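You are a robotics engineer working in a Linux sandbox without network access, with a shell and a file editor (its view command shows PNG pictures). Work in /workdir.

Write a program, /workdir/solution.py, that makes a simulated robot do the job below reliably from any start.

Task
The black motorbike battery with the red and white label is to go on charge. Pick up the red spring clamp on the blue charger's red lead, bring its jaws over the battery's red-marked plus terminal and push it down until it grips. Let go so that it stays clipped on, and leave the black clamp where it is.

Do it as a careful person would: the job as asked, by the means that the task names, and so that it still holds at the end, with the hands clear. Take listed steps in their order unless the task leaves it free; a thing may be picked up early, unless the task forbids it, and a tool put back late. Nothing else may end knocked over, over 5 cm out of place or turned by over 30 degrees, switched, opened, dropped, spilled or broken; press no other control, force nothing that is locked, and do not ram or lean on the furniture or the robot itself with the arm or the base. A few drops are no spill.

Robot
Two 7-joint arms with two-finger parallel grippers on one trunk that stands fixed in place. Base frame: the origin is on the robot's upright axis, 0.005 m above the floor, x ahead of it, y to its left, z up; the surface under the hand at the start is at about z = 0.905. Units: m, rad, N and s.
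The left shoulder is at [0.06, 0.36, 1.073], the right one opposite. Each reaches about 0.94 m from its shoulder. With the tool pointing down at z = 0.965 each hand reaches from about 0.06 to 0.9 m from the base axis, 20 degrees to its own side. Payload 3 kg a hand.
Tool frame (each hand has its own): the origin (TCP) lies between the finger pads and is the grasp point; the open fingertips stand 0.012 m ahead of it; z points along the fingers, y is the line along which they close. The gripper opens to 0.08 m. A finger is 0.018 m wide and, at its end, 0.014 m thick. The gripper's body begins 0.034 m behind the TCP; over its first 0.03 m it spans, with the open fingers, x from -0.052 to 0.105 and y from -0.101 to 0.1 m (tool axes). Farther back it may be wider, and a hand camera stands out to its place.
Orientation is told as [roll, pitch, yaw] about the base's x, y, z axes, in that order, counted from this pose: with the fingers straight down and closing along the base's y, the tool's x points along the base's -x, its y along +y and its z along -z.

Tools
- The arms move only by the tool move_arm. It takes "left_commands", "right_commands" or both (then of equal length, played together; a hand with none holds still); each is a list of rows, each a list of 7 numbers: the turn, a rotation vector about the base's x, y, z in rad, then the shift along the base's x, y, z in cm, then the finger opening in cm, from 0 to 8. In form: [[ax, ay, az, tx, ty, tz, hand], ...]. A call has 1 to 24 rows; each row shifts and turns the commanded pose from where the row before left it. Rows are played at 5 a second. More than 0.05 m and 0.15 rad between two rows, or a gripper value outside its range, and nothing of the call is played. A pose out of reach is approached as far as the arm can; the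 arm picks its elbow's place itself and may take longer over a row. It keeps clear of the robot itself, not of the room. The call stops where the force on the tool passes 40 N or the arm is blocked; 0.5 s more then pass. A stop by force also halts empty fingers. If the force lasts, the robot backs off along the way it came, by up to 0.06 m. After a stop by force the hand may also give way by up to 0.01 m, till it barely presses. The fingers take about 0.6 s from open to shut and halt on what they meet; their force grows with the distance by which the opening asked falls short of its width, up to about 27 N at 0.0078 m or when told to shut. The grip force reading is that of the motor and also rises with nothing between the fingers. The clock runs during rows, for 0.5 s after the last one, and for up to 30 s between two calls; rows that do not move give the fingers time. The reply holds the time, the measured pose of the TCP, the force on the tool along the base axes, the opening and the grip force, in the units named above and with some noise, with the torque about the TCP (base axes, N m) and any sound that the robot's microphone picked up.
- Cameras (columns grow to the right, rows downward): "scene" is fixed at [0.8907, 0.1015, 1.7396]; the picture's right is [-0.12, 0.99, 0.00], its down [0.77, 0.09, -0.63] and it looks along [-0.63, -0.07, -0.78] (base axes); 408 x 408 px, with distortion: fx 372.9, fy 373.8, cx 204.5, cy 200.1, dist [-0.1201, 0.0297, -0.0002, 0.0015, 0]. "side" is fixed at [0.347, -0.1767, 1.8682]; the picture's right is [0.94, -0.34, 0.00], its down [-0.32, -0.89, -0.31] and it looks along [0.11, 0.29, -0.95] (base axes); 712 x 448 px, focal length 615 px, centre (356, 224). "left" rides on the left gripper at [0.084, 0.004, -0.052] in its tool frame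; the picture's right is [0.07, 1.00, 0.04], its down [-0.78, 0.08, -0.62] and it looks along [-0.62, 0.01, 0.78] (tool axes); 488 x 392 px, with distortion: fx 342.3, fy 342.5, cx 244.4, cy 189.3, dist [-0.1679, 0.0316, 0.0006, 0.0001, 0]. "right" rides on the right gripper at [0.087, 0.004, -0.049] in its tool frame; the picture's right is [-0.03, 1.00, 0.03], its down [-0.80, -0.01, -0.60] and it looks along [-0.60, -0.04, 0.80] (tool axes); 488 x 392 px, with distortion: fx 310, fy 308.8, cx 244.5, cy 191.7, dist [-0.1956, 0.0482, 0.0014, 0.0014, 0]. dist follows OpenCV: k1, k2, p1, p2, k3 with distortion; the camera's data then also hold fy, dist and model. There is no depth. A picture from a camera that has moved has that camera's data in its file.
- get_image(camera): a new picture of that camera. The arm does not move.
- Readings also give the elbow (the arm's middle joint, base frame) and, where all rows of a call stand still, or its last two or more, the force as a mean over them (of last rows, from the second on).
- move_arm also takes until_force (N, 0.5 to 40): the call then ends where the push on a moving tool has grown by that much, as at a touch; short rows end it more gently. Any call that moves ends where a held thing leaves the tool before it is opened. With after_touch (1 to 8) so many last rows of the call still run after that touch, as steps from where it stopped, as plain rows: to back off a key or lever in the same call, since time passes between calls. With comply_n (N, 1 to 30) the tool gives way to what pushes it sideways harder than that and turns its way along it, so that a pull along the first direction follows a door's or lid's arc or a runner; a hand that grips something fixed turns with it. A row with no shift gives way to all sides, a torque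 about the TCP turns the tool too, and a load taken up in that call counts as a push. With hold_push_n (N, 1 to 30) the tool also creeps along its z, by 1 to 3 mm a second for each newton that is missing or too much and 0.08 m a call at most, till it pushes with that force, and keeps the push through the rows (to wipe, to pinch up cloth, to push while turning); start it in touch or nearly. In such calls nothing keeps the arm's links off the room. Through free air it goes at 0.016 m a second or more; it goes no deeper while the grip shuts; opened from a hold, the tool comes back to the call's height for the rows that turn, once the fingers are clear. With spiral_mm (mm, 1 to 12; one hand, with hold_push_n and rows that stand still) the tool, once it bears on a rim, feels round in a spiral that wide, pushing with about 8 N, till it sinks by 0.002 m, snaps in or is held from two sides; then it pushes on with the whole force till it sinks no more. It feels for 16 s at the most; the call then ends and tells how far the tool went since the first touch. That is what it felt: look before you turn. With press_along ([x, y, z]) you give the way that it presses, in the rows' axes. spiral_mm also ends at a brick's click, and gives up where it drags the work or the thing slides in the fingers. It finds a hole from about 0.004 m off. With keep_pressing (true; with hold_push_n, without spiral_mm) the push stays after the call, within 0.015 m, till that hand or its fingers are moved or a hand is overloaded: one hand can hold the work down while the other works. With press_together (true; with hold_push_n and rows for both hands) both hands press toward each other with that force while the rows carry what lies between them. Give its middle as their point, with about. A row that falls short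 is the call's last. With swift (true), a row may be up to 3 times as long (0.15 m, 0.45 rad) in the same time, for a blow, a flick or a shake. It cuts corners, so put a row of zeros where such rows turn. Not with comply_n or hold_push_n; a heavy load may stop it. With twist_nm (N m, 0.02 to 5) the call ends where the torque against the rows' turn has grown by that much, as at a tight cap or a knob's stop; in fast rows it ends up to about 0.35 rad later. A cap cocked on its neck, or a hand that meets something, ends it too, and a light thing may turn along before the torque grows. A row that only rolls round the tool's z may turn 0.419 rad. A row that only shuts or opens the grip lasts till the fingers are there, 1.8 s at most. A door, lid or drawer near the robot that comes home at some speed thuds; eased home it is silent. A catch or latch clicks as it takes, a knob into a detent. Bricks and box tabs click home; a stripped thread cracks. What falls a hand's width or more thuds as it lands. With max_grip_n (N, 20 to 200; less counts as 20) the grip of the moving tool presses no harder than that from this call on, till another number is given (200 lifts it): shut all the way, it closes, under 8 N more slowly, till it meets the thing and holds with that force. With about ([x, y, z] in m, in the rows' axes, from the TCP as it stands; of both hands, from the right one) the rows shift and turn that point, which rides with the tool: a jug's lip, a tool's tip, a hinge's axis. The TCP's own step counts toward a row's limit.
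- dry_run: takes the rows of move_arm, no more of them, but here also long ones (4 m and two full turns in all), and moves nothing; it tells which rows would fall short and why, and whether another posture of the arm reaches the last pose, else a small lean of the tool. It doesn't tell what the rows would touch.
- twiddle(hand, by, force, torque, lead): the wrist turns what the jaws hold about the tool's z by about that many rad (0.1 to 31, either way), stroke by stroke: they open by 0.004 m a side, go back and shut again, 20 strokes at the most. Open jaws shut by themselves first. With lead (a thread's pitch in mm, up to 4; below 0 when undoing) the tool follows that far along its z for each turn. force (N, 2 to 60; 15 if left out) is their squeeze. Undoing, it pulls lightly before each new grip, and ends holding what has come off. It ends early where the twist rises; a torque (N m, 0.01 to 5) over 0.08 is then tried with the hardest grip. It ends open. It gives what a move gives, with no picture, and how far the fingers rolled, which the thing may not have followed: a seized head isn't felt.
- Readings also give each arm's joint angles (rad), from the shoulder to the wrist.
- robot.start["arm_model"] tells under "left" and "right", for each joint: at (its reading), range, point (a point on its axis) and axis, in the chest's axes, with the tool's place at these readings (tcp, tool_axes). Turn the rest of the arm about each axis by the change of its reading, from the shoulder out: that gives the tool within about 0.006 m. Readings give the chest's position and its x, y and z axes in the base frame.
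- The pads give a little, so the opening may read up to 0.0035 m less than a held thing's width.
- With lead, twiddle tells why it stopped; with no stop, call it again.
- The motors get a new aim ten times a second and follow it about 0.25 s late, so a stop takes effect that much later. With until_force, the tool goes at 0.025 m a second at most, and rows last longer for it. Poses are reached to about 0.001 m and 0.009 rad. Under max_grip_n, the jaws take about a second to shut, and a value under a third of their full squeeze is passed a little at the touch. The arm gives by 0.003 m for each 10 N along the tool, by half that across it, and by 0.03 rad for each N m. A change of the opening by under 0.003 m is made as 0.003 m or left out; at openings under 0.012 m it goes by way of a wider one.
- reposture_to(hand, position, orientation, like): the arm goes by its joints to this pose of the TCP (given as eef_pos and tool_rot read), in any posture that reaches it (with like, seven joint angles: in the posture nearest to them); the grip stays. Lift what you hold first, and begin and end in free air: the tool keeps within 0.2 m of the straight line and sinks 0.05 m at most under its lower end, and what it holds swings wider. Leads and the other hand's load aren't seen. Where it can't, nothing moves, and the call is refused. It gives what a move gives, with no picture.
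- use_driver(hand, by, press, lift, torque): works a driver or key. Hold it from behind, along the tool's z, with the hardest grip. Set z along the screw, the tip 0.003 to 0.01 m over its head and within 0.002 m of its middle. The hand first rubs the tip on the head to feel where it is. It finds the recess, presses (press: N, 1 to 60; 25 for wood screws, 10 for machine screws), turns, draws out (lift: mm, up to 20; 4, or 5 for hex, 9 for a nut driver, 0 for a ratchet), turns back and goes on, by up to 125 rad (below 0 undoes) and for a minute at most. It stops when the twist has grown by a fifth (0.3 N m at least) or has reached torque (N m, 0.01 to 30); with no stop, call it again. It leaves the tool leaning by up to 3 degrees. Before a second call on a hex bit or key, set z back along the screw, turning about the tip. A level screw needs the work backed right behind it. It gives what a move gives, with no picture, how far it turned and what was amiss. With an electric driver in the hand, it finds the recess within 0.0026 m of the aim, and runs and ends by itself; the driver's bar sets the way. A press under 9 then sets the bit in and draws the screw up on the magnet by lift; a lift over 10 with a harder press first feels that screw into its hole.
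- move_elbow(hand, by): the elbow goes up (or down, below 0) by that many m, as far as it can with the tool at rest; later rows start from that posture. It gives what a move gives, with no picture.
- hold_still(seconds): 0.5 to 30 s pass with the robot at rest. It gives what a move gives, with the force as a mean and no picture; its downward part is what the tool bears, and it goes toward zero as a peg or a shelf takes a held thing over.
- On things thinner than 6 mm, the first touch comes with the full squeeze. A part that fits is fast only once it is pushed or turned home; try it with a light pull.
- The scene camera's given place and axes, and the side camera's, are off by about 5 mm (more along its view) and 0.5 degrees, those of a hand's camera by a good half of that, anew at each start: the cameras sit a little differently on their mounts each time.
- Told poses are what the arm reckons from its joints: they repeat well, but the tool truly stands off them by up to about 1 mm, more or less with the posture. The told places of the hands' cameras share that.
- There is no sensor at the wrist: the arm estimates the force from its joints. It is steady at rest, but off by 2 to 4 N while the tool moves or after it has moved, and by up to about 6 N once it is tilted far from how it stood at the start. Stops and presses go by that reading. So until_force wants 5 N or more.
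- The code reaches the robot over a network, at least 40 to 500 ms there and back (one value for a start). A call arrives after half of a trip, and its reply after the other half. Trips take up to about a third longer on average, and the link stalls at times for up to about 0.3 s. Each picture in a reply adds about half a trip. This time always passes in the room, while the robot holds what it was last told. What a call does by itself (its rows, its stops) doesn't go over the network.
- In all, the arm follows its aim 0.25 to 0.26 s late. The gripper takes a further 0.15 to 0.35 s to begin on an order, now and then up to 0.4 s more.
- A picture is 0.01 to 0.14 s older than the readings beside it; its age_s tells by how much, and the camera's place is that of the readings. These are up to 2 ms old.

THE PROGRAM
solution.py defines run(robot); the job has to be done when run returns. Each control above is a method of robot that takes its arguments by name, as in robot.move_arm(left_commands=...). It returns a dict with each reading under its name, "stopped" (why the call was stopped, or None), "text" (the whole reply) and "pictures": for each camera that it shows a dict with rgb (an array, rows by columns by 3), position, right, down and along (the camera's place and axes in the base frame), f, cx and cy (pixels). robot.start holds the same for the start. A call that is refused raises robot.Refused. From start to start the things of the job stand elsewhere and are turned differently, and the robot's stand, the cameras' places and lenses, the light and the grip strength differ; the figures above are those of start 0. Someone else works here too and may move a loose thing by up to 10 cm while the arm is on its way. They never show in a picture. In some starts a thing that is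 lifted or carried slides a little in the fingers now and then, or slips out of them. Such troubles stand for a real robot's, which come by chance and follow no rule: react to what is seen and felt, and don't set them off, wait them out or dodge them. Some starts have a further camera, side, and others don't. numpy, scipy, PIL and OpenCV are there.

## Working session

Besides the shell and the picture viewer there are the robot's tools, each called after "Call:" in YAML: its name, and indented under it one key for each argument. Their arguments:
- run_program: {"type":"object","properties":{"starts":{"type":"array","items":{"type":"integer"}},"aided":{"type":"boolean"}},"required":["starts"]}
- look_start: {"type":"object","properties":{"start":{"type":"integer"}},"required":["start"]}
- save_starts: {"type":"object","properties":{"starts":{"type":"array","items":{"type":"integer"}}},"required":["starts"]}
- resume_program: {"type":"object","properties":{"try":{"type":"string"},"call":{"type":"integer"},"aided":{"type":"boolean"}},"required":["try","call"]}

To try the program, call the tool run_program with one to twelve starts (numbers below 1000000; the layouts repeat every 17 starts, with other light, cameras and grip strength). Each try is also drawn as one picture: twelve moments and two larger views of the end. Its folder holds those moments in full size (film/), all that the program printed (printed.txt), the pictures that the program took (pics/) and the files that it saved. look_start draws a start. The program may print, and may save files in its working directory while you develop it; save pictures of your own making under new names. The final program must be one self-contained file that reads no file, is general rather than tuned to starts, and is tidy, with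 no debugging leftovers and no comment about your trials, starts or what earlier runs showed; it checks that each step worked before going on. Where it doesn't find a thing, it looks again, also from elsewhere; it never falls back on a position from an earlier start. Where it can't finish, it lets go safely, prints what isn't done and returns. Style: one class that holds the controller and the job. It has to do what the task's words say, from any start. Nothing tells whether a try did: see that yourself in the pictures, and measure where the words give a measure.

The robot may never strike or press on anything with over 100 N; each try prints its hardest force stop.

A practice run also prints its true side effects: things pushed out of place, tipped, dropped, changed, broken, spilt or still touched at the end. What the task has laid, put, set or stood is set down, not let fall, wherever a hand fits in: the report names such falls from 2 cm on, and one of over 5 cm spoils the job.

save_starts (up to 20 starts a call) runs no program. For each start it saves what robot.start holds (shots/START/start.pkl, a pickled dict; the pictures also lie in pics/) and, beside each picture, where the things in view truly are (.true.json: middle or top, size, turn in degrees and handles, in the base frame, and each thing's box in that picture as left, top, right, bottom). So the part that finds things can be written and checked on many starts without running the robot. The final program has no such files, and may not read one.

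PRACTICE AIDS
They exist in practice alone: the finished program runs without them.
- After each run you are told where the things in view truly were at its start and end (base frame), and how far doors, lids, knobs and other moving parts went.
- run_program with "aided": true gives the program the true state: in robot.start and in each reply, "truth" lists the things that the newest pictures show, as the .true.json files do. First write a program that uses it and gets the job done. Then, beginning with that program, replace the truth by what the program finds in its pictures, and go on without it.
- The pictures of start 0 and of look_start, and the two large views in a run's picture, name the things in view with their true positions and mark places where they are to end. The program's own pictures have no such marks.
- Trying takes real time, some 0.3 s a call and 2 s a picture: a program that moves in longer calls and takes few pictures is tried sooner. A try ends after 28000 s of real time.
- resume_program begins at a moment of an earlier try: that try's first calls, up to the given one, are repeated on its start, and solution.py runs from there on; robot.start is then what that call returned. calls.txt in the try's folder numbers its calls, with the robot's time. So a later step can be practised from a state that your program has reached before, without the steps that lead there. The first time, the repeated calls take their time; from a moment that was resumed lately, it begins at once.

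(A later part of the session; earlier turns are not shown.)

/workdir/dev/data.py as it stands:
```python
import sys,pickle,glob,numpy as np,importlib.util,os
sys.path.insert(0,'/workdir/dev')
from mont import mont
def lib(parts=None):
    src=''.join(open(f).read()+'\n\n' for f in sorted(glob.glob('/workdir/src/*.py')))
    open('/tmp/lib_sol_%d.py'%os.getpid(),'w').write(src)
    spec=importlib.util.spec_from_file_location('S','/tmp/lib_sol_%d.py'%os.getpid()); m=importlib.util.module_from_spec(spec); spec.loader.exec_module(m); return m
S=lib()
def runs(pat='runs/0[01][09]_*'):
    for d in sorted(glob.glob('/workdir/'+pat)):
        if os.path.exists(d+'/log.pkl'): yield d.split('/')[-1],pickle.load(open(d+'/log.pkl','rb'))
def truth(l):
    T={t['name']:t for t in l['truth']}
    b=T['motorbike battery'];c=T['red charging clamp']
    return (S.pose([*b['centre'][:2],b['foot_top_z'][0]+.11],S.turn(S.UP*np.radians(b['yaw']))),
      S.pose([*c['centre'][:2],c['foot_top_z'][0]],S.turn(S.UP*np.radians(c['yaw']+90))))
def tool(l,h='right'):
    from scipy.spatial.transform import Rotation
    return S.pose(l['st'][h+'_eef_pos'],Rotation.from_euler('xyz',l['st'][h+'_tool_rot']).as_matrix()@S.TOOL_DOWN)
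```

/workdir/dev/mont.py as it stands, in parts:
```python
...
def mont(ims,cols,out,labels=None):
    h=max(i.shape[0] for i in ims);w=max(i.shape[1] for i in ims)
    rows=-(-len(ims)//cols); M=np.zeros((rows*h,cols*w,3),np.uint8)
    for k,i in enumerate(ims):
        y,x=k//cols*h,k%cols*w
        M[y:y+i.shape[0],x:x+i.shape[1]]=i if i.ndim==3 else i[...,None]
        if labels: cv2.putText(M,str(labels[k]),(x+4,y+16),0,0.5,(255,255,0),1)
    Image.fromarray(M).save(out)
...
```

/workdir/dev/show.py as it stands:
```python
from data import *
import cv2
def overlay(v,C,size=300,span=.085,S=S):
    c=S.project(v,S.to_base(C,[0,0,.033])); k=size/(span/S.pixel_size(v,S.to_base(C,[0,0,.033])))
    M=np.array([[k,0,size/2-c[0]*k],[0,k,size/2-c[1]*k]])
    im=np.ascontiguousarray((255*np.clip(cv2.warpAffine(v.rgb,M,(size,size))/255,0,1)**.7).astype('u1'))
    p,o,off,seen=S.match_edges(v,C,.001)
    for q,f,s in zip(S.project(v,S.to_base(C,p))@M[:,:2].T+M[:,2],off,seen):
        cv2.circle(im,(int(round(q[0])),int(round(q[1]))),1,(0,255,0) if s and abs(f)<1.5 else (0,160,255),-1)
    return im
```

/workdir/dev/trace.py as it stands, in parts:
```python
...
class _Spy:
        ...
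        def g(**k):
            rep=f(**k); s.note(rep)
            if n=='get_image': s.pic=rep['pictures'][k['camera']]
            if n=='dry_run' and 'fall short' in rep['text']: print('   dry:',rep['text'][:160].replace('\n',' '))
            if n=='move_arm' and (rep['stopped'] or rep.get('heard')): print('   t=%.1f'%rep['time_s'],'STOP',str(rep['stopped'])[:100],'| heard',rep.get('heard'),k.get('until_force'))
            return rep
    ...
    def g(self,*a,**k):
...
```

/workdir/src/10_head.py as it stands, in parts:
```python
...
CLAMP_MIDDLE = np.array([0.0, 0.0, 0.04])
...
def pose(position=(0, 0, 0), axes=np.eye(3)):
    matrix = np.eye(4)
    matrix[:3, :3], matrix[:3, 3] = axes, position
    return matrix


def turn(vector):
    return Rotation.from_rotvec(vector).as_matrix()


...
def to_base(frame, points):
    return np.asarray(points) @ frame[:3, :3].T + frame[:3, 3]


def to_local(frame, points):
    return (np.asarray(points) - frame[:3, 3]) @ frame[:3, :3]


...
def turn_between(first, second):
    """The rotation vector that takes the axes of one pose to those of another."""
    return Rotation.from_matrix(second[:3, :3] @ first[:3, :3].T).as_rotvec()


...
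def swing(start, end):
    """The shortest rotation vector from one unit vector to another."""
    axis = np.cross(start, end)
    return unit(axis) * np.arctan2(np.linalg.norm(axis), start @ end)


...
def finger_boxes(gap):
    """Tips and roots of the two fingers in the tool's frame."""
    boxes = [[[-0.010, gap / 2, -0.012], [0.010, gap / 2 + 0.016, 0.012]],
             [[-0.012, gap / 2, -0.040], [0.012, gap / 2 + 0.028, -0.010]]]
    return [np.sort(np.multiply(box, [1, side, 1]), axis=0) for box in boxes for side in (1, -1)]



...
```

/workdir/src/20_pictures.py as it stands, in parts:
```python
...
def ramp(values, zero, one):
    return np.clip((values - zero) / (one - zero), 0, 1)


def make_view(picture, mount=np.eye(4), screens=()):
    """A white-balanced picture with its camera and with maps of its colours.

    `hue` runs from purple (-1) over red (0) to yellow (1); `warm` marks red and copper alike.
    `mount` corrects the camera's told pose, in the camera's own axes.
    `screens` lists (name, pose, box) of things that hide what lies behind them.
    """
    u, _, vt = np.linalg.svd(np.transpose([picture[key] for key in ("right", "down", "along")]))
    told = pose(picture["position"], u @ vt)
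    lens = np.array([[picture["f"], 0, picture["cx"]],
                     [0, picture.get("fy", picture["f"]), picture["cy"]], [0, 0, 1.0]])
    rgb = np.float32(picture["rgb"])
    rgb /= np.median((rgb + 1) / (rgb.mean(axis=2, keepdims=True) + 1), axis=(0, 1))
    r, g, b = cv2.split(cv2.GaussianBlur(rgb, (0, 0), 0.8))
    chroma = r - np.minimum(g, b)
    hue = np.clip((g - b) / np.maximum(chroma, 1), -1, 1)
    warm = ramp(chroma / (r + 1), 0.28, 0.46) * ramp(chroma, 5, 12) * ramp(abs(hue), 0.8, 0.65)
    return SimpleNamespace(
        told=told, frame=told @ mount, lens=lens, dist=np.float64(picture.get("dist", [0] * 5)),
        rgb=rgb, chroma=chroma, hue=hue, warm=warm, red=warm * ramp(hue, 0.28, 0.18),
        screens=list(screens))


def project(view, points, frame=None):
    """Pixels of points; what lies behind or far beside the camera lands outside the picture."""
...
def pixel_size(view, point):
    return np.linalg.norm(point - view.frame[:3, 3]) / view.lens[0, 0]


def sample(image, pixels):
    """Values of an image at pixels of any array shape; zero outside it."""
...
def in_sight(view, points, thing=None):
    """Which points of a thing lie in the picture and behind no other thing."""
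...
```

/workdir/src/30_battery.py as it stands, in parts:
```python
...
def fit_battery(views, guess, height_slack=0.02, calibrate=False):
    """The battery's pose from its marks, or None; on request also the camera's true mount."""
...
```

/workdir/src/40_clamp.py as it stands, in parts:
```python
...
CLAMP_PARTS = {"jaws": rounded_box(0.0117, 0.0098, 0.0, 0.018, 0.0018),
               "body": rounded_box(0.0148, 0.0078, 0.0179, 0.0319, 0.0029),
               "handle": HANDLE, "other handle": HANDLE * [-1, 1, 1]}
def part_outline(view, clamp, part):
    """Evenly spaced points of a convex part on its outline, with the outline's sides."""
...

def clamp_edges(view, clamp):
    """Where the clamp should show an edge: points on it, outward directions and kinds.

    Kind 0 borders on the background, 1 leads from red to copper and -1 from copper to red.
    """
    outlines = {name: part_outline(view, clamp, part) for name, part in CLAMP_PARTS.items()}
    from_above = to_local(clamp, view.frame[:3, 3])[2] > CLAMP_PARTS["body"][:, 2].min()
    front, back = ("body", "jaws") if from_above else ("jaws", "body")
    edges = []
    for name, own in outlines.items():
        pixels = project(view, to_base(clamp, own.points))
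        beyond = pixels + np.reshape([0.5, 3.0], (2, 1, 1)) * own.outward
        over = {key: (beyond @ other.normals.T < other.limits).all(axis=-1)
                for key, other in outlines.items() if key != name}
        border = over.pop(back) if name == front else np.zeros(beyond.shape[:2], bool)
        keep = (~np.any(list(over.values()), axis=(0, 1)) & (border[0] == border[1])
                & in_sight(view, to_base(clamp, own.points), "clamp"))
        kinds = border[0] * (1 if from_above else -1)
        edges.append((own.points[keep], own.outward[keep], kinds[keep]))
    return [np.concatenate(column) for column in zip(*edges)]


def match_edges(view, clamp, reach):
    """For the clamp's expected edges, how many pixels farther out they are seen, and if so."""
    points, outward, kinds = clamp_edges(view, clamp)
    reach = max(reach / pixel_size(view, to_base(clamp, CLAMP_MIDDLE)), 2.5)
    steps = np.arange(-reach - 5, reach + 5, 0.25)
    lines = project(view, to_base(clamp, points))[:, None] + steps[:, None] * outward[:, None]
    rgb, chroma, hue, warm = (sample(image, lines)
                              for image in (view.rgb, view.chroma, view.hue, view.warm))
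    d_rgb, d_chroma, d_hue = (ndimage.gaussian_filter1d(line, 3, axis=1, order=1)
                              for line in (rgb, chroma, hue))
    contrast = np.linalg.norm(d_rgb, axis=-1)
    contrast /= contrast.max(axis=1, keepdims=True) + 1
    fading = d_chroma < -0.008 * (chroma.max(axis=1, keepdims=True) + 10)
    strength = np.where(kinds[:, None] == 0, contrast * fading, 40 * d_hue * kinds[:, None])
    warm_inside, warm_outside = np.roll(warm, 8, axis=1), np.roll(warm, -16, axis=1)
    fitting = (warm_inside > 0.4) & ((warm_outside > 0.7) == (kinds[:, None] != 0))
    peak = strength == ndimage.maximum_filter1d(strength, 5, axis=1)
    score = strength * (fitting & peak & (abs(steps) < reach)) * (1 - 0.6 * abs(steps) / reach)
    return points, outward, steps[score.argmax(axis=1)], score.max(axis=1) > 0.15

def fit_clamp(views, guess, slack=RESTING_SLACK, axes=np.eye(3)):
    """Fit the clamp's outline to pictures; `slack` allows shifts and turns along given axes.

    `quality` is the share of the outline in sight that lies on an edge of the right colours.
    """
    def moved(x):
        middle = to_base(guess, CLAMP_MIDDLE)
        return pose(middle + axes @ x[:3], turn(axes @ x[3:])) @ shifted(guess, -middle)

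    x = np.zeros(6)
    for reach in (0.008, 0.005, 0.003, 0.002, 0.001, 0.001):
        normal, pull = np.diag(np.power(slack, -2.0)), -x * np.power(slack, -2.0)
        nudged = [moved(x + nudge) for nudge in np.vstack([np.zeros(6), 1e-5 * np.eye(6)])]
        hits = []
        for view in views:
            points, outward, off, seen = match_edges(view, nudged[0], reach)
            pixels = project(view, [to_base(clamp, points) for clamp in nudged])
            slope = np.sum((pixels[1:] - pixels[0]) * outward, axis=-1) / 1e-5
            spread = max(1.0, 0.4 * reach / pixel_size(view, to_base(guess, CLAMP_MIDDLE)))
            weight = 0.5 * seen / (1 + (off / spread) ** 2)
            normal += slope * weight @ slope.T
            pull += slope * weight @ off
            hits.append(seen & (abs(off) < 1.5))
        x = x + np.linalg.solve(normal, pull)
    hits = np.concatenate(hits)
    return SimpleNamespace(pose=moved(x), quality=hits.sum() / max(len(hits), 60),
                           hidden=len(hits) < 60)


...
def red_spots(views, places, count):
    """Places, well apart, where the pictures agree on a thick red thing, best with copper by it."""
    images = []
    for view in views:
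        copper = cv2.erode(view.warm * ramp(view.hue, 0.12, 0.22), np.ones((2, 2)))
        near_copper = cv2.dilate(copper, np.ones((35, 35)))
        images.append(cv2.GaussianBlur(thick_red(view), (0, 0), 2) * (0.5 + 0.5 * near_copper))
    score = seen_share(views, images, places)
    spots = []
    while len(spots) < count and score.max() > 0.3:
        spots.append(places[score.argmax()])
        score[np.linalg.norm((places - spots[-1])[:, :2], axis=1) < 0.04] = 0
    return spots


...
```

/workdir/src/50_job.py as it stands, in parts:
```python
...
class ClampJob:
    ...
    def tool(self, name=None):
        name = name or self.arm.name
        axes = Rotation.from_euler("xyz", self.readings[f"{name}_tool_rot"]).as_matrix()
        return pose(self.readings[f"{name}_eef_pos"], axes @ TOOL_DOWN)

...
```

```bash
cd /workdir && for s in 0 26 3; do cat runs/011_start$s/out.txt; echo; done; wc -l src/*
```

```text
t=24.7 calibrate_on (0.4s) True [-0.1   0.5  -0.75] [-0.    0.01  0.  ]
t=24.7 locate_battery (4.9s) [ 491.56   98.83 1015.67] yaw 108.2 err [ 0.56 -0.17  0.67]
t=36.4 locate_clamp (8.4s) [585.02 -53.94 938.15] z [0.01 0.   1.  ] y [-0.02  1.   -0.  ] q 0.54 err [ 1.02 -0.94  1.15] tilt 0
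t=36.4 grasps (0.2s) right 0.1 w32 h45 p0.00 yaw1.6 | 0.4 w32 h45 p0.15 yaw1.6 | 0.8 w32 h54 p0.00 yaw1.6 | 0.9 w32 h45 p0.30 yaw1.6
t=45.0 follow_clamp (0.1s) [584.05 -54.16 939.1 ] z [ 0.   -0.01  1.  ] y [-0.03  1.    0.01] q 0.97 err [ 0.05 -1.16  2.1 ] tilt 0
t=49.6 follow_clamp (0.1s) [584.15 -53.97 938.49] z [ 0.   -0.01  1.  ] y [-0.03  1.    0.01] q 0.97 err [ 0.15 -0.97  1.49] tilt 0
t=53.2 follow_clamp (0.1s) [584.28 -53.85 937.98] z [0. 0. 1.] y [-0.03  1.   -0.  ] q 0.95 err [ 0.28 -0.85  0.98] tilt 0
t=54.8 set_fingers (0.0s) (0,) gap 0.0319 F 27.6
t=57.0 measure_grip (0.0s) foot [-0.36  0.1  45.5 ] pitch 0.6 q 0.91 miss [ 109.37 -205.99   32.04] tilt 0.3 TRUE miss [ 110.   -205.31   31.5 ] tilt 0
t=57.0 plan_press (0.0s) yaw 1.60 lean [ 0.01 -0.    0.  ] stretch 0.604
t=62.2 measure_grip (0.2s) foot [-0.42 -0.09 45.61] pitch 0.8 q 0.49 miss [-20.88 -26.11  41.63] tilt 0.1 TRUE miss [-21.   -25.31  41.5 ] tilt 0
t=62.2 measure_battery (0.5s) [ 491.49   98.77 1015.75] yaw 108.2 err [ 0.49 -0.23  0.75]
   t=68.1 STOP stopped in row 7 (right hand): the force on the tool changed by as much as was asked; the commanded  | heard None 7.0
t=68.1 measure_grip (0.3s) foot [-0.28  0.15 45.44] pitch 0.3 q 0.57 miss [-0.12 -1.1   1.81] tilt 0.3 TRUE miss [-0.   -0.31  1.5 ] tilt 0
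   t=72.6 STOP stopped in row 6 (right hand): the force on the tool changed by as much as was asked; the commanded  | heard None 7.0
t=72.6 measure_grip (0.3s) foot [ 1.1   0.54 46.03] pitch 2.8 q 0.58 miss [-0.18 -0.19  1.71] tilt 2.1 TRUE miss [-0.    1.69  1.5 ] tilt 2
   t=76.8 STOP stopped in row 16 (right hand): the force on the tool changed by as much as was asked; the commanded | heard snap 32.0
t=78.3 press_home (0.0s) 
t=80.8 set_fingers (0.0s) (0.053899999999999997,) gap 0.054 F 0.1
t=83.5 stays_on (0.1s) True q 0.92
The red clamp is clipped to the plus terminal.

t=22.3 calibrate_on (0.4s) True [-1.21  0.46  0.68] [-0.02 -0.01  0.  ]
t=22.3 locate_battery (4.9s) [ 748.6    73.79 1020.91] yaw -167.2 err [-0.4   0.79 -0.09]
t=34.2 locate_clamp (7.2s) [776.21 -83.58 942.83] z [ 0.01 -0.    1.  ] y [-0.07  1.    0.  ] q 0.52 err [ 0.21  0.42 -0.17] tilt 0
t=34.2 grasps (0.2s) right 5.3 w22 h45 p-0.30 yaw0.1 | 5.5 w22 h45 p0.30 yaw3.2 | 6.0 w22 h54 p-0.30 yaw0.1 | 6.2 w22 h54 p0.30 yaw3.2
t=40.4 follow_clamp (0.1s) [775.63 -83.36 943.53] z [0. 0. 1.] y [-0.06  1.   -0.  ] q 0.89 err [-0.37  0.64  0.53] tilt 0
t=44.9 follow_clamp (0.1s) [775.8  -83.58 943.02] z [ 0. -0.  1.] y [-0.08  1.    0.  ] q 0.83 err [-0.2   0.42  0.02] tilt 0
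t=48.5 follow_clamp (0.1s) [775.56 -83.68 943.22] z [-0.01 -0.    1.  ] y [-0.08  1.    0.  ] q 0.84 err [-0.44  0.32  0.22] tilt 0
t=50.2 set_fingers (0.0s) (0,) gap 0.022 F 27.8
t=52.4 measure_grip (0.2s) foot [15.7   0.26 42.29] pitch 15.8 q 0.26 miss [  79.7  -145.69   32.86] tilt 1.4 TRUE miss [  80.59 -145.63   32.5 ] tilt 0
t=52.4 plan_press (0.0s) yaw 0.08 lean [ 0.02 -0.27  0.  ] stretch 0.658
t=57.1 measure_grip (0.0s) foot [15.89  0.04 42.02] pitch 16.6 q 0.93 miss [45.2  37.33 46.37] tilt 10.8 TRUE miss [42.59 34.37 45.5 ] tilt 10
t=57.1 measure_battery (0.2s) [ 748.66   73.76 1020.85] yaw -167.2 err [-0.34  0.76 -0.15]
   t=63.4 STOP stopped in row 9 (right hand): the force on the tool changed by as much as was asked; the commanded  | heard None 7.0
t=63.4 measure_grip (0.0s) foot [15.18  0.03 43.07] pitch 16.2 q 0.93 miss [ 2.64 -0.46  0.24] tilt 0.5 TRUE miss [ 3.59  0.37 -0.5 ] tilt 1
   t=67.7 STOP stopped in row 7 (right hand): the force on the tool changed by as much as was asked; the commanded  | heard None 7.0
t=67.7 measure_grip (0.0s) foot [14.9  -0.18 42.86] pitch 16.3 q 0.92 miss [-0.92  0.23  1.92] tilt 0.3 TRUE miss [-0.41  1.37  1.5 ] tilt 1
   t=72.4 STOP stopped in row 20 (right hand): the force on the tool changed by as much as was asked; the commanded | heard snap 32.0
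t=74.1 press_home (0.0s) 
t=75.3 set_fingers (0.0s) (0.044,) gap 0.044 F 0.0
t=77.7 stays_on (0.1s) True q 0.85
The red clamp is clipped to the plus terminal.

t=25.9 calibrate_on (0.4s) True [-2.34 -1.16 -2.23] [ 0.01 -0.04 -0.  ]
t=25.9 locate_battery (4.9s) [ 433.9   -35.49 1021.64] yaw 0.8 err [-0.1  -0.49  0.64]
t=40.6 locate_clamp (9.9s) [572.41 -71.75 942.38] z [-0. -0.  1.] y [-0.01  1.    0.  ] q 0.33 err [-0.59 -1.75 -0.62] tilt 0
t=40.6 grasps (0.2s) right 1.5 w22 h45 p-0.15 yaw3.2 | 1.8 w22 h45 p-0.30 yaw3.2 | 2.2 w22 h54 p-0.30 yaw3.2 | 2.3 w22 h45 p0.50 yaw0.0
t=53.5 follow_clamp (0.1s) [572.64 -70.79 943.94] z [-0.02  0.    1.  ] y [ 0.  1. -0.] q 0.94 err [-0.36 -0.79  0.94] tilt 0
t=58.7 follow_clamp (0.1s) [573.12 -70.82 944.75] z [-0.01  0.    1.  ] y [ 0.  1. -0.] q 0.91 err [ 0.12 -0.82  1.75] tilt 0
t=62.7 follow_clamp (0.1s) [572.99 -70.76 944.61] z [-0.01  0.    1.  ] y [-0.01  1.   -0.  ] q 0.88 err [-0.01 -0.76  1.61] tilt 0
t=65.0 set_fingers (0.0s) (0,) gap 0.022 F 23.1
t=67.3 measure_grip (0.0s) foot [ 7.39 -0.35 43.8 ] pitch 9.2 q 0.87 miss [ 83.88 -35.13  29.35] tilt 1.1 TRUE miss [ 84.01 -34.96  29.5 ] tilt 0
t=67.3 plan_press (0.0s) yaw 3.14 lean [-0.01  0.16  0.  ] stretch 0.528
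t=72.6 measure_grip (0.0s) foot [ 6.86 -0.81 44.2 ] pitch 8.6 q 0.86 miss [-76.4  -48.97  42.43] tilt 0.8 TRUE miss [-74.99 -49.96  42.5 ] tilt 1
t=72.6 measure_battery (0.2s) [ 434.44  -35.58 1023.2 ] yaw 1.0 err [ 0.44 -0.58  2.2 ]
   t=79.5 STOP stopped in row 7 (right hand): the force on the tool changed by as much as was asked; the commanded  | heard None 7.0
t=79.5 measure_grip (0.1s) foot [ 7.   -0.28 43.85] pitch 8.6 q 0.80 miss [-0.79  0.46  0.4 ] tilt 0.4 TRUE miss [0.01 0.04 1.5 ] tilt 1
   t=83.7 STOP stopped in row 15 (right hand): the force on the tool changed by as much as was asked; the commanded | heard snap 32.0
t=85.7 press_home (0.0s) 
t=87.2 set_fingers (0.0s) (0.044,) gap 0.0441 F 0.0
t=91.1 stays_on (0.1s) True q 0.90
The red clamp is clipped to the plus terminal.

  137 src/10_head.py
  110 src/20_pictures.py
   91 src/30_battery.py
  169 src/40_clamp.py
  479 src/50_job.py
  986 total
```

View /workdir/runs/011_start26/film.png

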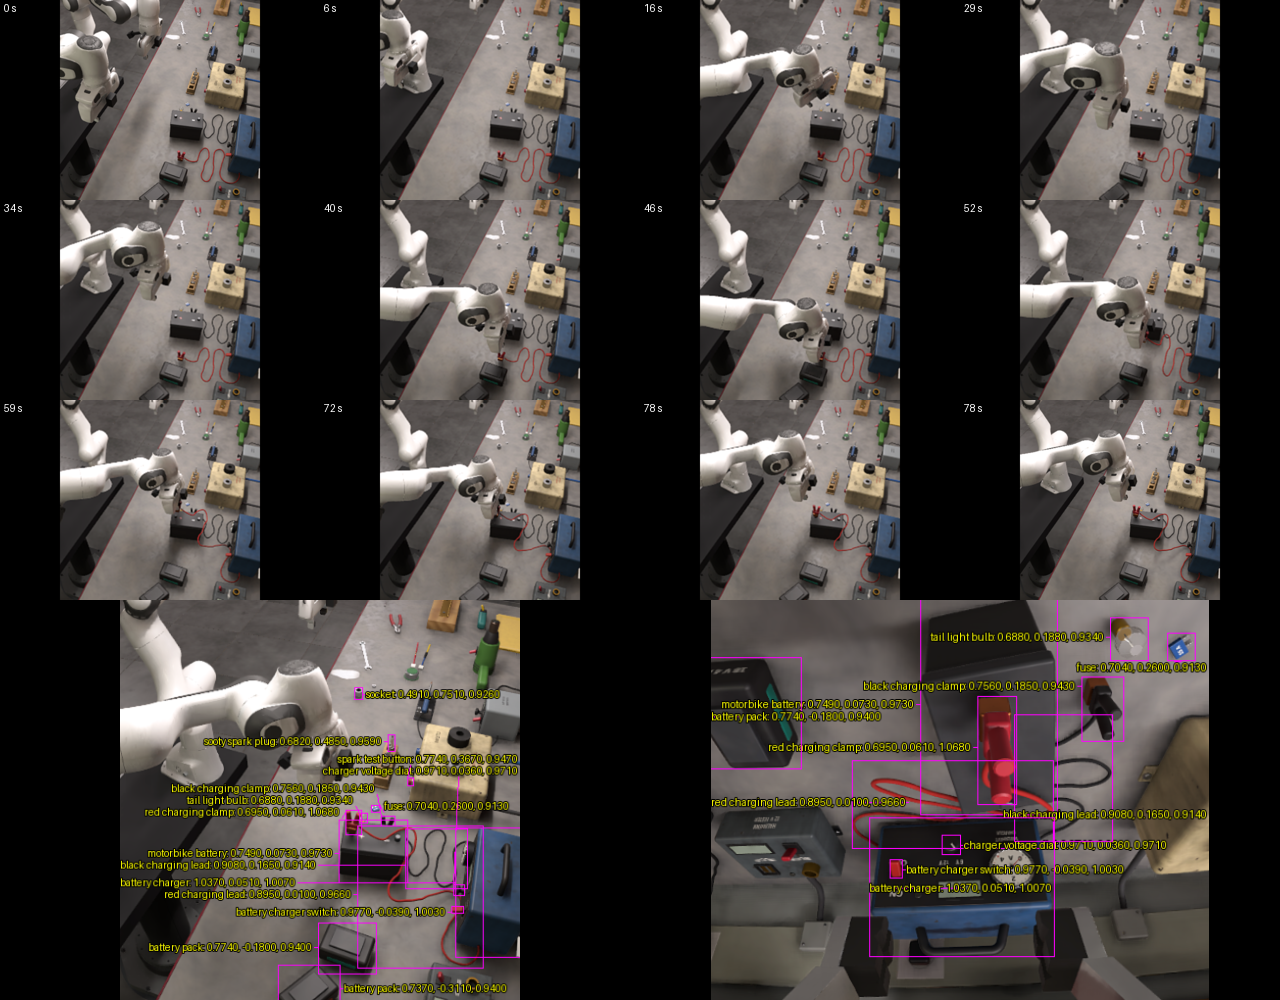

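```bash
cd /workdir && cat > dev/inhand.py <<'E'
from show import *
ims=[];lab=[]
for pat in sys.argv[1:]:
  for n,L in runs(pat):
    for i,l in enumerate(L):
        if l['grip'] is None: continue
        v=S.make_view(l['pic'],l['mount'],l['screens']); T=l['tool']
        f=S.fit_clamp([v],T@l['grip'],S.HELD_SLACK,T[:3,:3])
        ims.append(overlay(v,f.pose,380)); lab.append('%s %d %s %.2f'%(n[9:],i,l['tag'],f.quality))
mont(ims[:25],5,'dev/z.png',lab)
E
python3 dev/inhand.py 'runs/011*'
```

```text
(no output)
```

View /workdir/dev/z.png

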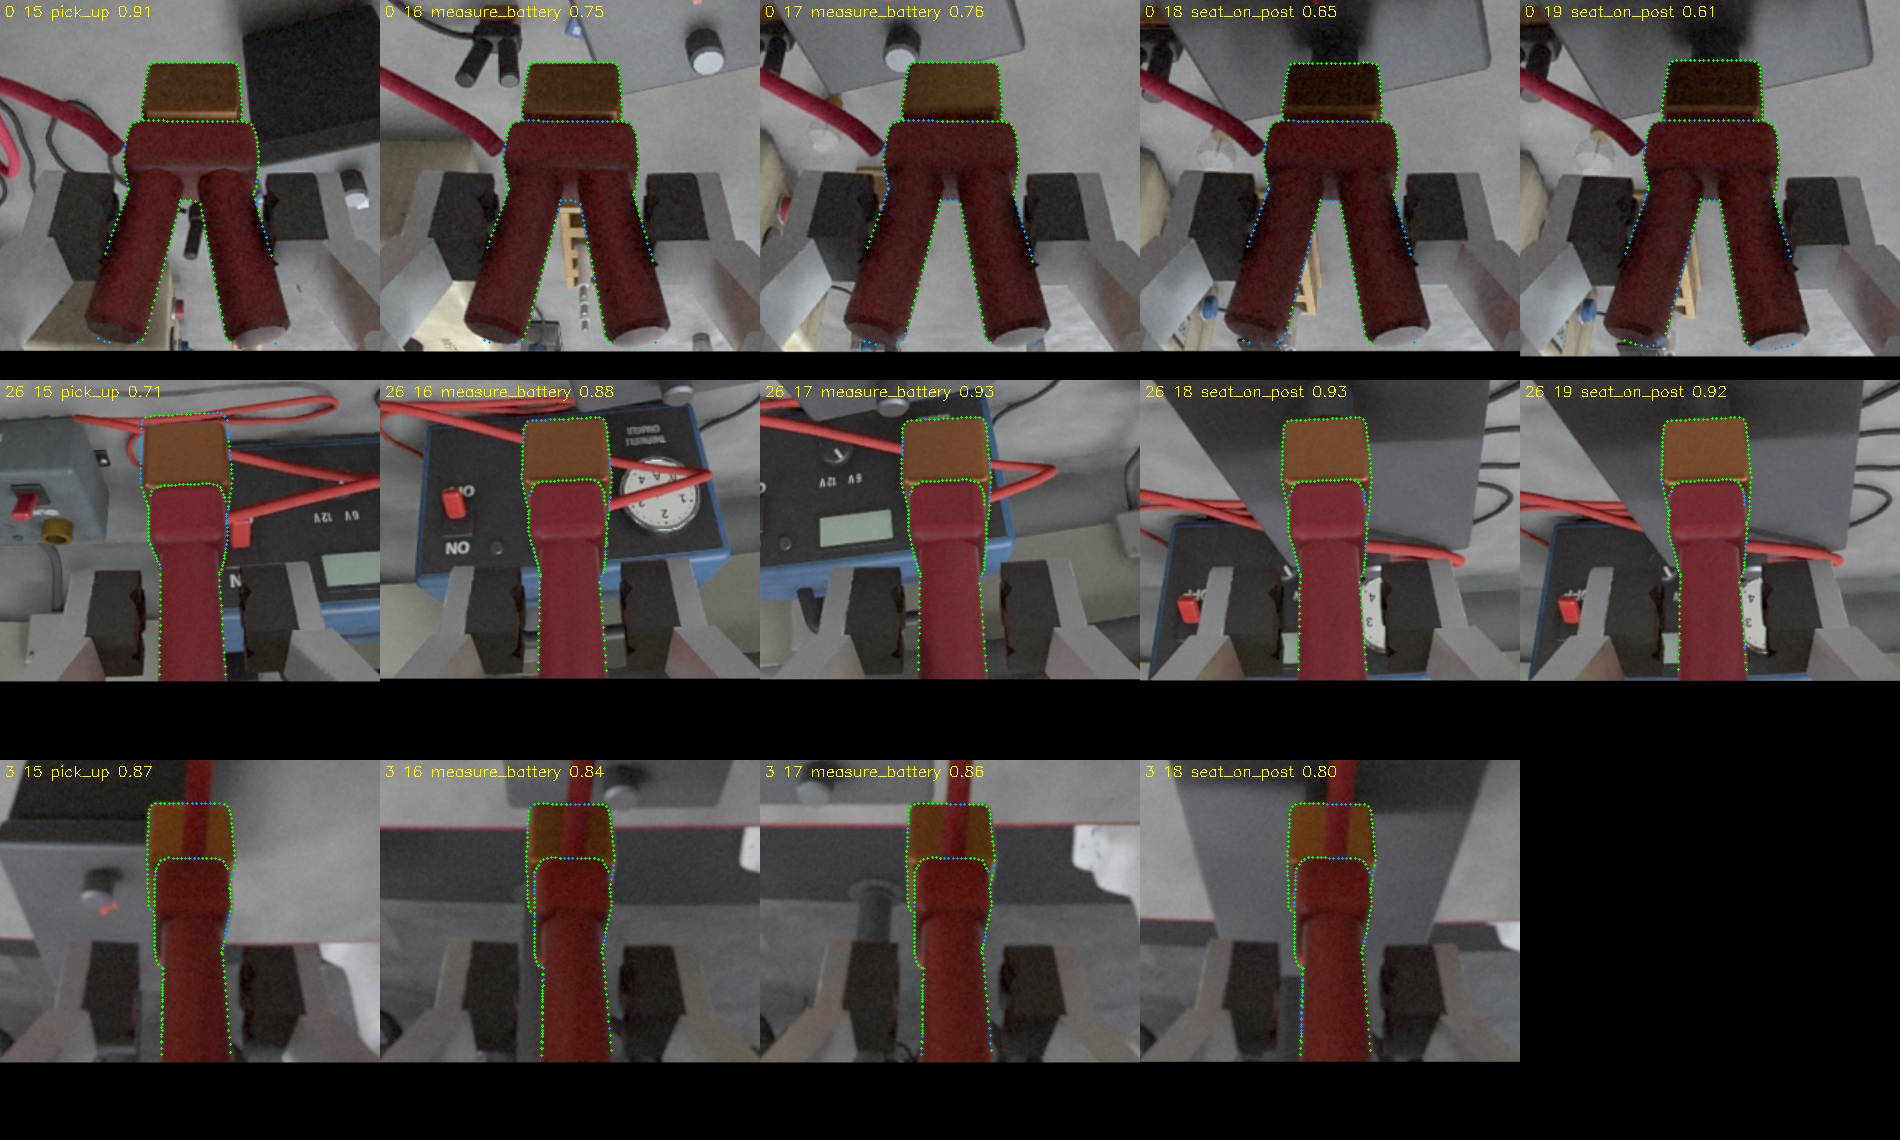

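```bash
cd /workdir && cat > dev/evalhand.py <<'E'
from show import *
np.set_printoptions(precision=2,suppress=True,linewidth=200)
E=[];F=[];QS=[]
for n,L in runs('runs/010*'):
    D={l['tag']:l for l in L}; C=truth(D['pre'])[1]
    mv=lambda t:S.make_view(D[t]['pic'],screens=[('finger',tool(D[t]),b) for b in S.finger_boxes(D[t]['st']['right_finger_gap']+.008)])
    V=[mv(t) for t in('above','hover','pre')[:2 if n=='010_start3' else 3]]
    C=S.fit_clamp(V,C,[.02,.02,.02,.003,.003,1]).pose; H=np.linalg.inv(tool(D['pre']))@C; e=[]
    for t in('lifted','bat0','bat1','over','touch'):
        T=tool(D[t]); v=mv(t)
        f=S.fit_clamp([v],T@H,S.HELD_SLACK,T[:3,:3]); Hn=np.linalg.inv(T)@f.pose
        e.append([*(v.frame[:3,:3].T@(f.pose-T@H)[:3,3]*1e3),np.degrees(S.turn_between(H,Hn))[1],f.quality])
    E.append(e)
    B=truth(D['pressed'])[0]; T=tool(D['pressed']); Bf=S.fit_battery([mv('bat0'),mv('bat1')],B).pose
    f=S.fit_clamp([mv('pressed')],T@H,S.HELD_SLACK,T[:3,:3]); A=S.turn(S.UP*np.arctan2(T[1,0],T[0,0]))
    F.append([*(A.T@(f.pose[:3,3]-S.to_base(Bf,S.POST_TOP))*1e3),np.degrees(A.T@S.swing(S.UP,f.pose[:3,2]))[1]])
    V=[mv('survey%d'%i) for i in range(4)]; QS.append(S.fit_clamp(V,truth(D['pre'])[1],[.02,.02,.02,.03,.03,1]).quality)
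E=np.array(E); print('within',E.std(1).mean(0),'bias',E.mean((0,1)),'between',E.mean(1).std(0),'max',abs(E).max((0,1)),'minq',E[...,-1].min().round(2))
print('pressed',np.mean(F,0),np.std(F,0),np.abs(F).max(0),'survey q',np.mean(QS).round(2),np.min(QS).round(2))
for n,L in runs(sys.argv[1] if len(sys.argv)>1 else 'runs/011*'):
    e=[]
    for l in L:
        if l['grip'] is None: continue
        v=S.make_view(l['pic'],l['mount'],l['screens']); T=l['tool']; f=S.fit_clamp([v],T@l['grip'],S.HELD_SLACK,T[:3,:3]); g=np.linalg.inv(T)@f.pose
        e.append('%.1f %.1f %.1f p%.1f q%.2f'%(*(g[:3,3]*1e3),np.degrees(np.arctan2(*-g[[0,2],2])),f.quality))
    print(n,' | '.join(e))
E
python3 dev/evalhand.py; cp -r src /tmp/src_v1
python3 - <<'E'
s=open('/workdir/src/20_pictures.py').read()
s=s.replace('red=warm * ramp(hue, 0.28, 0.18),\n        ','red=warm * ramp(hue, 0.28, 0.18),\n        copper=warm * ramp(hue, 0.10, 0.20), ')
open('/workdir/src/20_pictures.py','w').write(s)
s=open('/workdir/src/40_clamp.py').read()
a=s.index('def clamp_edges'); b=s.index('def fit_clamp')
s=s[:a]+'''def clamp_edges(view, clamp):
    """Where the clamp should show an edge.

    Gives points on it, outward directions in the picture, which points belong to the jaws
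    and which lie on the seam between jaws and body.
    """
    outlines = {name: part_outline(view, clamp, part) for name, part in CLAMP_PARTS.items()}
    from_above = to_local(clamp, view.frame[:3, 3])[2] > CLAMP_PARTS["body"][:, 2].min()
    front, back = ("body", "jaws") if from_above else ("jaws", "body")
    edges = []
    for name, own in outlines.items():
        points = to_base(clamp, own.points)
        beyond = project(view, points) + np.reshape([0.5, 3.0], (2, 1, 1)) * own.outward
        over = {key: (beyond @ other.normals.T < other.limits).all(axis=-1)
                for key, other in outlines.items() if key != name}
        seam = over.pop(back) if name == front else np.zeros(beyond.shape[:2], bool)
        keep = (~np.any(list(over.values()), axis=(0, 1)) & (seam[0] == seam[1])
                & in_sight(view, points, "clamp"))
        edges.append((own.points[keep], own.outward[keep], np.full(keep.sum(), name == "jaws"),
                      seam[0, keep]))
    return [np.concatenate(column) for column in zip(*edges)]


def match_edges(view, clamp, reach):
    """The clamp's expected edges, how many pixels farther out they show, and whether they do."""
    points, outward, of_jaws, on_seam = clamp_edges(view, clamp)
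    reach = max(reach / pixel_size(view, to_base(clamp, CLAMP_MIDDLE)), 2.5)
    steps = np.arange(-reach - 5, reach + 5, 0.25)
    lines = project(view, to_base(clamp, points))[:, None] + steps[:, None] * outward[:, None]
    rgb, chroma, hue, warm, red, copper = (sample(image, lines) for image in (
        view.rgb, view.chroma, view.hue, view.warm, view.red, view.copper))
    d_rgb, d_chroma, d_hue = (ndimage.gaussian_filter1d(line, 3, axis=1, order=1)
                              for line in (rgb, chroma, hue))
    contrast = np.linalg.norm(d_rgb, axis=-1)
    contrast /= contrast.max(axis=1, keepdims=True) + 1
    fading = d_chroma < -0.008 * (chroma.max(axis=1, keepdims=True) + 10)
    hue_change = np.minimum(40 * np.where(of_jaws[:, None], -d_hue, d_hue), 2)
    warm_outside = np.roll(warm, -16, axis=1) > 0.7
    strength = np.where(warm_outside, SEAM, contrast * fading * ~on_seam[:, None])
    own_inside = np.roll(np.where(of_jaws[:, None], copper, red), 8, axis=1) > 0.3
    peak = strength == ndimage.maximum_filter1d(strength, 5, axis=1)
    score = strength * (own_inside & peak & (abs(steps) < reach)) * (1 - 0.6 * abs(steps) / reach)
    return points, outward, steps[score.argmax(axis=1)], score.max(axis=1) > 0.15


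'''+s[b:]
s=s.replace('view.warm * ramp(view.hue, 0.12, 0.22)','view.copper')
open('/tmp/40.py','w').write(s)
E
for v in 'hue_change' 'contrast * (hue_change > 0.15)' 'np.sqrt(contrast * np.maximum(hue_change, 0))'; do echo "== $v"; python3 -c "
import sys
open('/workdir/src/40_clamp.py','w').write(open('/tmp/40.py').read().replace('SEAM',sys.argv[1]))" "$v"; python3 dev/evalhand.py; done
```

```text
within [0.17 0.23 0.3  0.19 0.03] bias [ 0.24 -0.03  0.18 -0.03  0.9 ] between [0.46 0.28 0.4  0.52 0.04] max [1.21 1.18 1.13 1.45 0.98] minq 0.73
pressed [ 0.38 -0.07  0.46 -0.01] [0.37 0.33 0.39 0.54] [0.86 0.95 1.25 1.17] survey q 0.88 0.69
011_start0 -0.4 0.1 45.5 p0.6 q0.91 | -0.8 0.0 46.3 p0.5 q0.75 | -0.4 -0.1 45.6 p0.8 q0.76 | -0.3 0.2 45.4 p0.3 q0.65 | 0.8 0.5 46.4 p2.7 q0.61
011_start26 21.6 0.3 40.5 p24.1 q0.71 | 16.0 -0.1 42.1 p16.2 q0.88 | 15.9 0.0 42.0 p16.6 q0.93 | 15.2 0.0 43.1 p16.2 q0.93 | 14.9 -0.2 42.9 p16.3 q0.92
011_start3 7.4 -0.3 43.8 p9.2 q0.87 | 7.2 -0.4 44.3 p8.5 q0.84 | 6.9 -0.8 44.2 p8.6 q0.86 | 7.0 -0.3 43.8 p8.5 q0.80
== hue_change
within [0.17 0.24 0.31 0.2  0.02] bias [ 0.25 -0.03  0.22  0.01  0.92] between [0.47 0.27 0.4  0.47 0.04] max [1.21 1.16 1.15 1.34 1.  ] minq 0.81
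pressed [ 0.35 -0.07  0.42  0.01] [0.36 0.34 0.38 0.54] [0.91 0.96 1.15 1.17] survey q 0.84 0.65
011_start0 -0.5 0.1 45.6 p0.7 q0.92 | -0.9 -0.0 46.4 p0.6 q0.80 | -2.7 -0.1 48.3 p0.1 q0.65 | -3.0 0.1 48.8 p0.1 q0.56 | -1.2 0.4 49.0 p3.0 q0.61
011_start26 15.8 0.2 42.3 p16.0 q0.91 | 16.3 -0.1 42.1 p16.7 q0.93 | 15.9 0.0 42.1 p16.9 q0.93 | 15.2 0.1 42.8 p15.8 q0.89 | 14.9 -0.2 42.8 p16.2 q0.88
011_start3 7.5 -0.4 43.7 p9.3 q0.87 | 7.2 -0.4 44.2 p8.5 q0.87 | 7.0 -0.8 44.0 p8.5 q0.87 | 7.0 -0.3 43.8 p8.6 q0.81
== contrast * (hue_change > 0.15)
within [0.17 0.23 0.26 0.21 0.03] bias [0.24 0.02 0.17 0.16 0.86] between [0.47 0.27 0.33 0.28 0.05] max [1.21 1.28 0.93 1.49 0.97] minq 0.65
pressed [ 0.46 -0.08  0.55 -0.24] [0.35 0.34 0.37 0.3 ] [0.96 0.98 1.17 0.73] survey q 0.79 0.66
011_start0 -0.4 0.1 45.6 p0.4 q0.83 | -0.8 0.0 46.3 p0.5 q0.87 | -0.2 -0.1 45.5 p0.9 q0.88 | -0.6 0.2 46.1 p0.9 q0.76 | -0.2 0.5 47.8 p3.6 q0.63
011_start26 17.3 0.3 41.9 p18.5 q0.87 | 16.8 -0.1 41.5 p18.6 q0.89 | 16.1 0.0 41.9 p16.9 q0.93 | 15.1 0.0 43.0 p15.8 q0.89 | 14.9 -0.2 42.8 p16.0 q0.86
011_start3 7.3 -0.3 43.9 p9.4 q0.87 | 7.0 -0.3 44.4 p8.5 q0.85 | 6.7 -0.7 44.3 p8.4 q0.82 | 6.6 -0.2 44.1 p8.1 q0.81
== np.sqrt(contrast * np.maximum(hue_change, 0))
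within [0.17 0.23 0.26 0.19 0.03] bias [ 0.25  0.06  0.24 -0.19  0.88] between [0.47 0.3  0.33 0.65 0.06] max [1.22 1.21 1.04 2.22 0.99] minq 0.66
pressed [ 0.33 -0.07  0.41  0.17] [0.45 0.34 0.39 0.77] [0.94 0.97 1.01 1.97] survey q 0.84 0.66
011_start0 -0.3 0.1 45.5 p0.3 q0.91 | -0.8 0.0 46.3 p0.5 q0.90 | -0.5 -0.1 45.7 p0.8 q0.83 | -1.8 0.1 47.3 p0.4 q0.65 | -0.7 0.5 48.4 p3.5 q0.65
011_start26 16.7 0.3 42.2 p17.5 q0.93 | 16.3 -0.1 42.1 p16.8 q0.93 | 16.0 0.0 42.0 p16.9 q0.94 | 15.2 0.0 42.9 p15.7 q0.89 | 14.9 -0.2 42.8 p16.0 q0.90
011_start3 7.4 -0.3 43.8 p9.4 q0.88 | 7.2 -0.3 44.3 p8.5 q0.87 | 6.9 -0.7 44.1 p8.3 q0.87 | 6.9 -0.3 43.8 p8.3 q0.82
```

```bash
cd /workdir && cat > dev/hues.py <<'E'
from show import *
np.set_printoptions(precision=2,suppress=True,linewidth=220)
L=dict(runs('runs/011_start0'))['011_start0']
for i in (15,17,18):
    l=L[i]; v=S.make_view(l['pic'],l['mount'],l['screens']); C=l['tool']@L[16]['grip']
    a=S.project(v,S.to_base(C,[0,-.01,0])); x=int(a[0]); y=int(a[1])
    for im,k in((v.hue,100),(v.chroma,1),(v.rgb[...,0],1),(v.warm,9)): print(np.int32(im[y-4:y+50:2,x-10:x+10].mean(1)*k))
    print()
E
python3 dev/hues.py
```

```text
[ -3 -13  -9  46  39  38  38  40  38  38  39  39  39  39  39  39  40  42  40  40  40  36  19   3  -1   0   0]
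[ 0  0 -1  5 27 31 31 31 31 31 32 31 30 32 32 32 32 32 36 49 54 43 32 33 36 37 37]
[114 113 113 104  35  39  39  41  39  38  39  40  40  41  39  38  41  39  44  70  90  59  39  42  46  47  48]
[0 0 0 0 9 9 9 9 9 9 9 9 9 9 9 9 9 9 9 9 9 9 9 9 9 9 9]

[-100 -100 -100   10   37   41   42   43   42   41   42   42   42   44   41   42   43   42   38   30   11    6    3    0    0    0    0]
[-2 -1 -1  4 28 34 34 35 34 34 35 34 35 35 35 35 35 32 27 23 20 18 20 25 28 28 28]
[87 87 88 83 43 46 45 45 46 46 45 46 46 46 46 46 46 43 33 27 22 19 32 34 37 36 37]
[0 0 0 0 9 9 9 9 9 9 9 9 9 9 9 9 9 9 9 9 9 9 9 9 9 9 9]

[-37 -83   3  15  22  27  25  20  20  25  26  29  30  26  24  29  30  35  38  31  11   5   4   0  -2  -3  -3]
[ 0  0  0  4 10 13 13 13 13 13 12 13 13 12 12 13 14 20 23 23 20 18 20 24 27 28 28]
[ 6  6  6  8 14 16 14 14 12 14 14 15 15 14 15 15 15 23 32 27 20 20 28 30 33 34 34]
[0 0 0 0 7 8 8 9 9 8 8 9 8 8 8 8 9 9 9 9 9 9 9 9 9 9 9]
```

```bash
cd /workdir && python3 - <<'E'
s=open('/tmp/40.py').read()
s=s.replace('''    return points, outward, steps[score.argmax(axis=1)], score.max(axis=1) > 0.15
''','''    trust = (score.max(axis=1) > 0.15) * np.where(on_seam, WEIGHT, 1.0)    # the jaws mirror the body
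    return points, outward, steps[score.argmax(axis=1)], trust
''').replace('points, outward, off, seen = match_edges','points, outward, off, trust = match_edges').replace('0.5 * seen /','0.5 * trust /').replace('hits.append(seen & ','hits.append((trust > 0) & ').replace('and whether they do."""','and how surely."""')
open('/tmp/40.py','w').write(s)
E
for w in 0.3 0.1; do for v in 'hue_change' 'contrast * (hue_change > 0.15)'; do echo "== $v $w"; python3 -c "
import sys
open('/workdir/src/40_clamp.py','w').write(open('/tmp/40.py').read().replace('SEAM',sys.argv[1]).replace('WEIGHT',sys.argv[2]))" "$v" $w; python3 dev/evalhand.py; done; done
```

```text
== hue_change 0.3
within [0.17 0.24 0.3  0.18 0.03] bias [ 0.24 -0.02  0.12  0.26  0.9 ] between [0.46 0.26 0.35 0.23 0.04] max [1.21 1.18 0.94 1.34 0.99] minq 0.77
pressed [ 0.45 -0.07  0.55 -0.27] [0.34 0.34 0.36 0.24] [0.98 0.96 1.07 0.7 ] survey q 0.84 0.66
011_start0 -0.5 0.1 45.6 p0.7 q0.88 | -0.8 0.0 46.3 p0.6 q0.83 | -2.3 -0.1 47.8 p0.7 q0.70 | -2.9 0.1 48.7 p1.0 q0.57 | -1.1 0.4 49.0 p3.8 q0.57
011_start26 15.7 0.2 42.4 p15.8 q0.92 | 16.3 -0.1 42.1 p17.0 q0.92 | 15.9 0.0 42.1 p16.8 q0.93 | 15.0 0.0 43.0 p15.5 q0.87 | 14.9 -0.2 42.6 p15.5 q0.87
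011_start3 7.4 -0.3 43.7 p8.8 q0.88 | 7.2 -0.3 44.3 p8.6 q0.87 | 7.0 -0.8 43.9 p8.4 q0.88 | 6.8 -0.2 43.8 p7.5 q0.83
== contrast * (hue_change > 0.15) 0.3
within [0.17 0.23 0.29 0.18 0.03] bias [ 0.24 -0.01  0.08  0.35  0.87] between [0.46 0.26 0.32 0.17 0.05] max [1.2  1.2  0.85 1.52 0.97] minq 0.72
pressed [ 0.52 -0.08  0.62 -0.37] [0.34 0.34 0.35 0.18] [1.   0.98 1.17 0.7 ] survey q 0.79 0.65
011_start0 -0.3 0.1 45.4 p0.6 q0.81 | -0.8 0.0 46.2 p0.7 q0.89 | -0.1 -0.1 45.3 p1.0 q0.87 | -0.2 0.2 45.5 p0.9 q0.79 | 0.7 0.5 46.6 p3.4 q0.72
011_start26 16.5 0.3 42.5 p16.3 q0.83 | 16.3 -0.1 42.1 p17.4 q0.90 | 16.1 0.0 42.0 p16.9 q0.93 | 15.0 0.0 43.0 p15.3 q0.86 | 14.9 -0.2 42.7 p15.5 q0.88
011_start3 7.2 -0.3 43.9 p8.4 q0.87 | 7.1 -0.3 44.3 p8.5 q0.84 | 6.7 -0.8 44.3 p8.1 q0.82 | 6.6 -0.2 44.0 p7.2 q0.79
== hue_change 0.1
within [0.17 0.23 0.3  0.17 0.03] bias [ 0.24 -0.02  0.09  0.35  0.9 ] between [0.46 0.25 0.33 0.18 0.05] max [1.2  1.18 0.87 1.45 1.  ] minq 0.77
pressed [ 0.5  -0.07  0.6  -0.36] [0.35 0.34 0.36 0.21] [1.01 0.97 1.15 0.77] survey q 0.84 0.65
011_start0 -0.4 0.1 45.5 p0.6 q0.84 | -0.8 0.0 46.3 p0.7 q0.84 | -2.1 -0.1 47.6 p0.9 q0.71 | -2.5 0.2 48.3 p1.1 q0.57 | -1.0 0.4 48.9 p3.9 q0.58
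011_start26 15.7 0.2 42.4 p15.6 q0.92 | 16.4 -0.1 42.1 p17.3 q0.95 | 15.9 0.0 42.1 p16.8 q0.93 | 14.7 0.0 43.3 p14.5 q0.79 | 14.4 -0.2 43.1 p14.5 q0.77
011_start3 7.2 -0.3 44.0 p8.4 q0.90 | 7.4 -0.4 44.0 p8.1 q0.86 | 6.8 -0.8 44.2 p7.9 q0.85 | 5.8 -0.2 44.5 p4.5 q0.79
== contrast * (hue_change > 0.15) 0.1
within [0.17 0.23 0.29 0.17 0.03] bias [ 0.24 -0.01  0.07  0.39  0.87] between [0.46 0.25 0.31 0.17 0.05] max [1.2  1.18 0.84 1.53 0.97] minq 0.72
pressed [ 0.54 -0.07  0.64 -0.43] [0.34 0.34 0.35 0.2 ] [1.02 0.98 1.18 0.75] survey q 0.79 0.65
011_start0 -0.3 0.1 45.5 p0.7 q0.82 | -0.7 0.0 46.1 p0.8 q0.89 | -0.2 -0.1 45.3 p1.1 q0.87 | -0.2 0.2 45.6 p1.0 q0.78 | 0.8 0.6 46.5 p3.5 q0.80
011_start26 16.3 0.3 42.6 p15.7 q0.85 | 16.7 -0.1 41.6 p18.2 q0.89 | 16.0 0.0 42.0 p16.9 q0.93 | 14.6 -0.0 43.3 p14.5 q0.80 | 14.4 -0.2 43.1 p14.3 q0.79
011_start3 7.1 -0.3 44.1 p8.3 q0.84 | 7.3 -0.3 44.1 p8.2 q0.84 | 6.7 -0.8 44.3 p7.9 q0.80 | 6.1 -0.2 44.5 p5.4 q0.77
```

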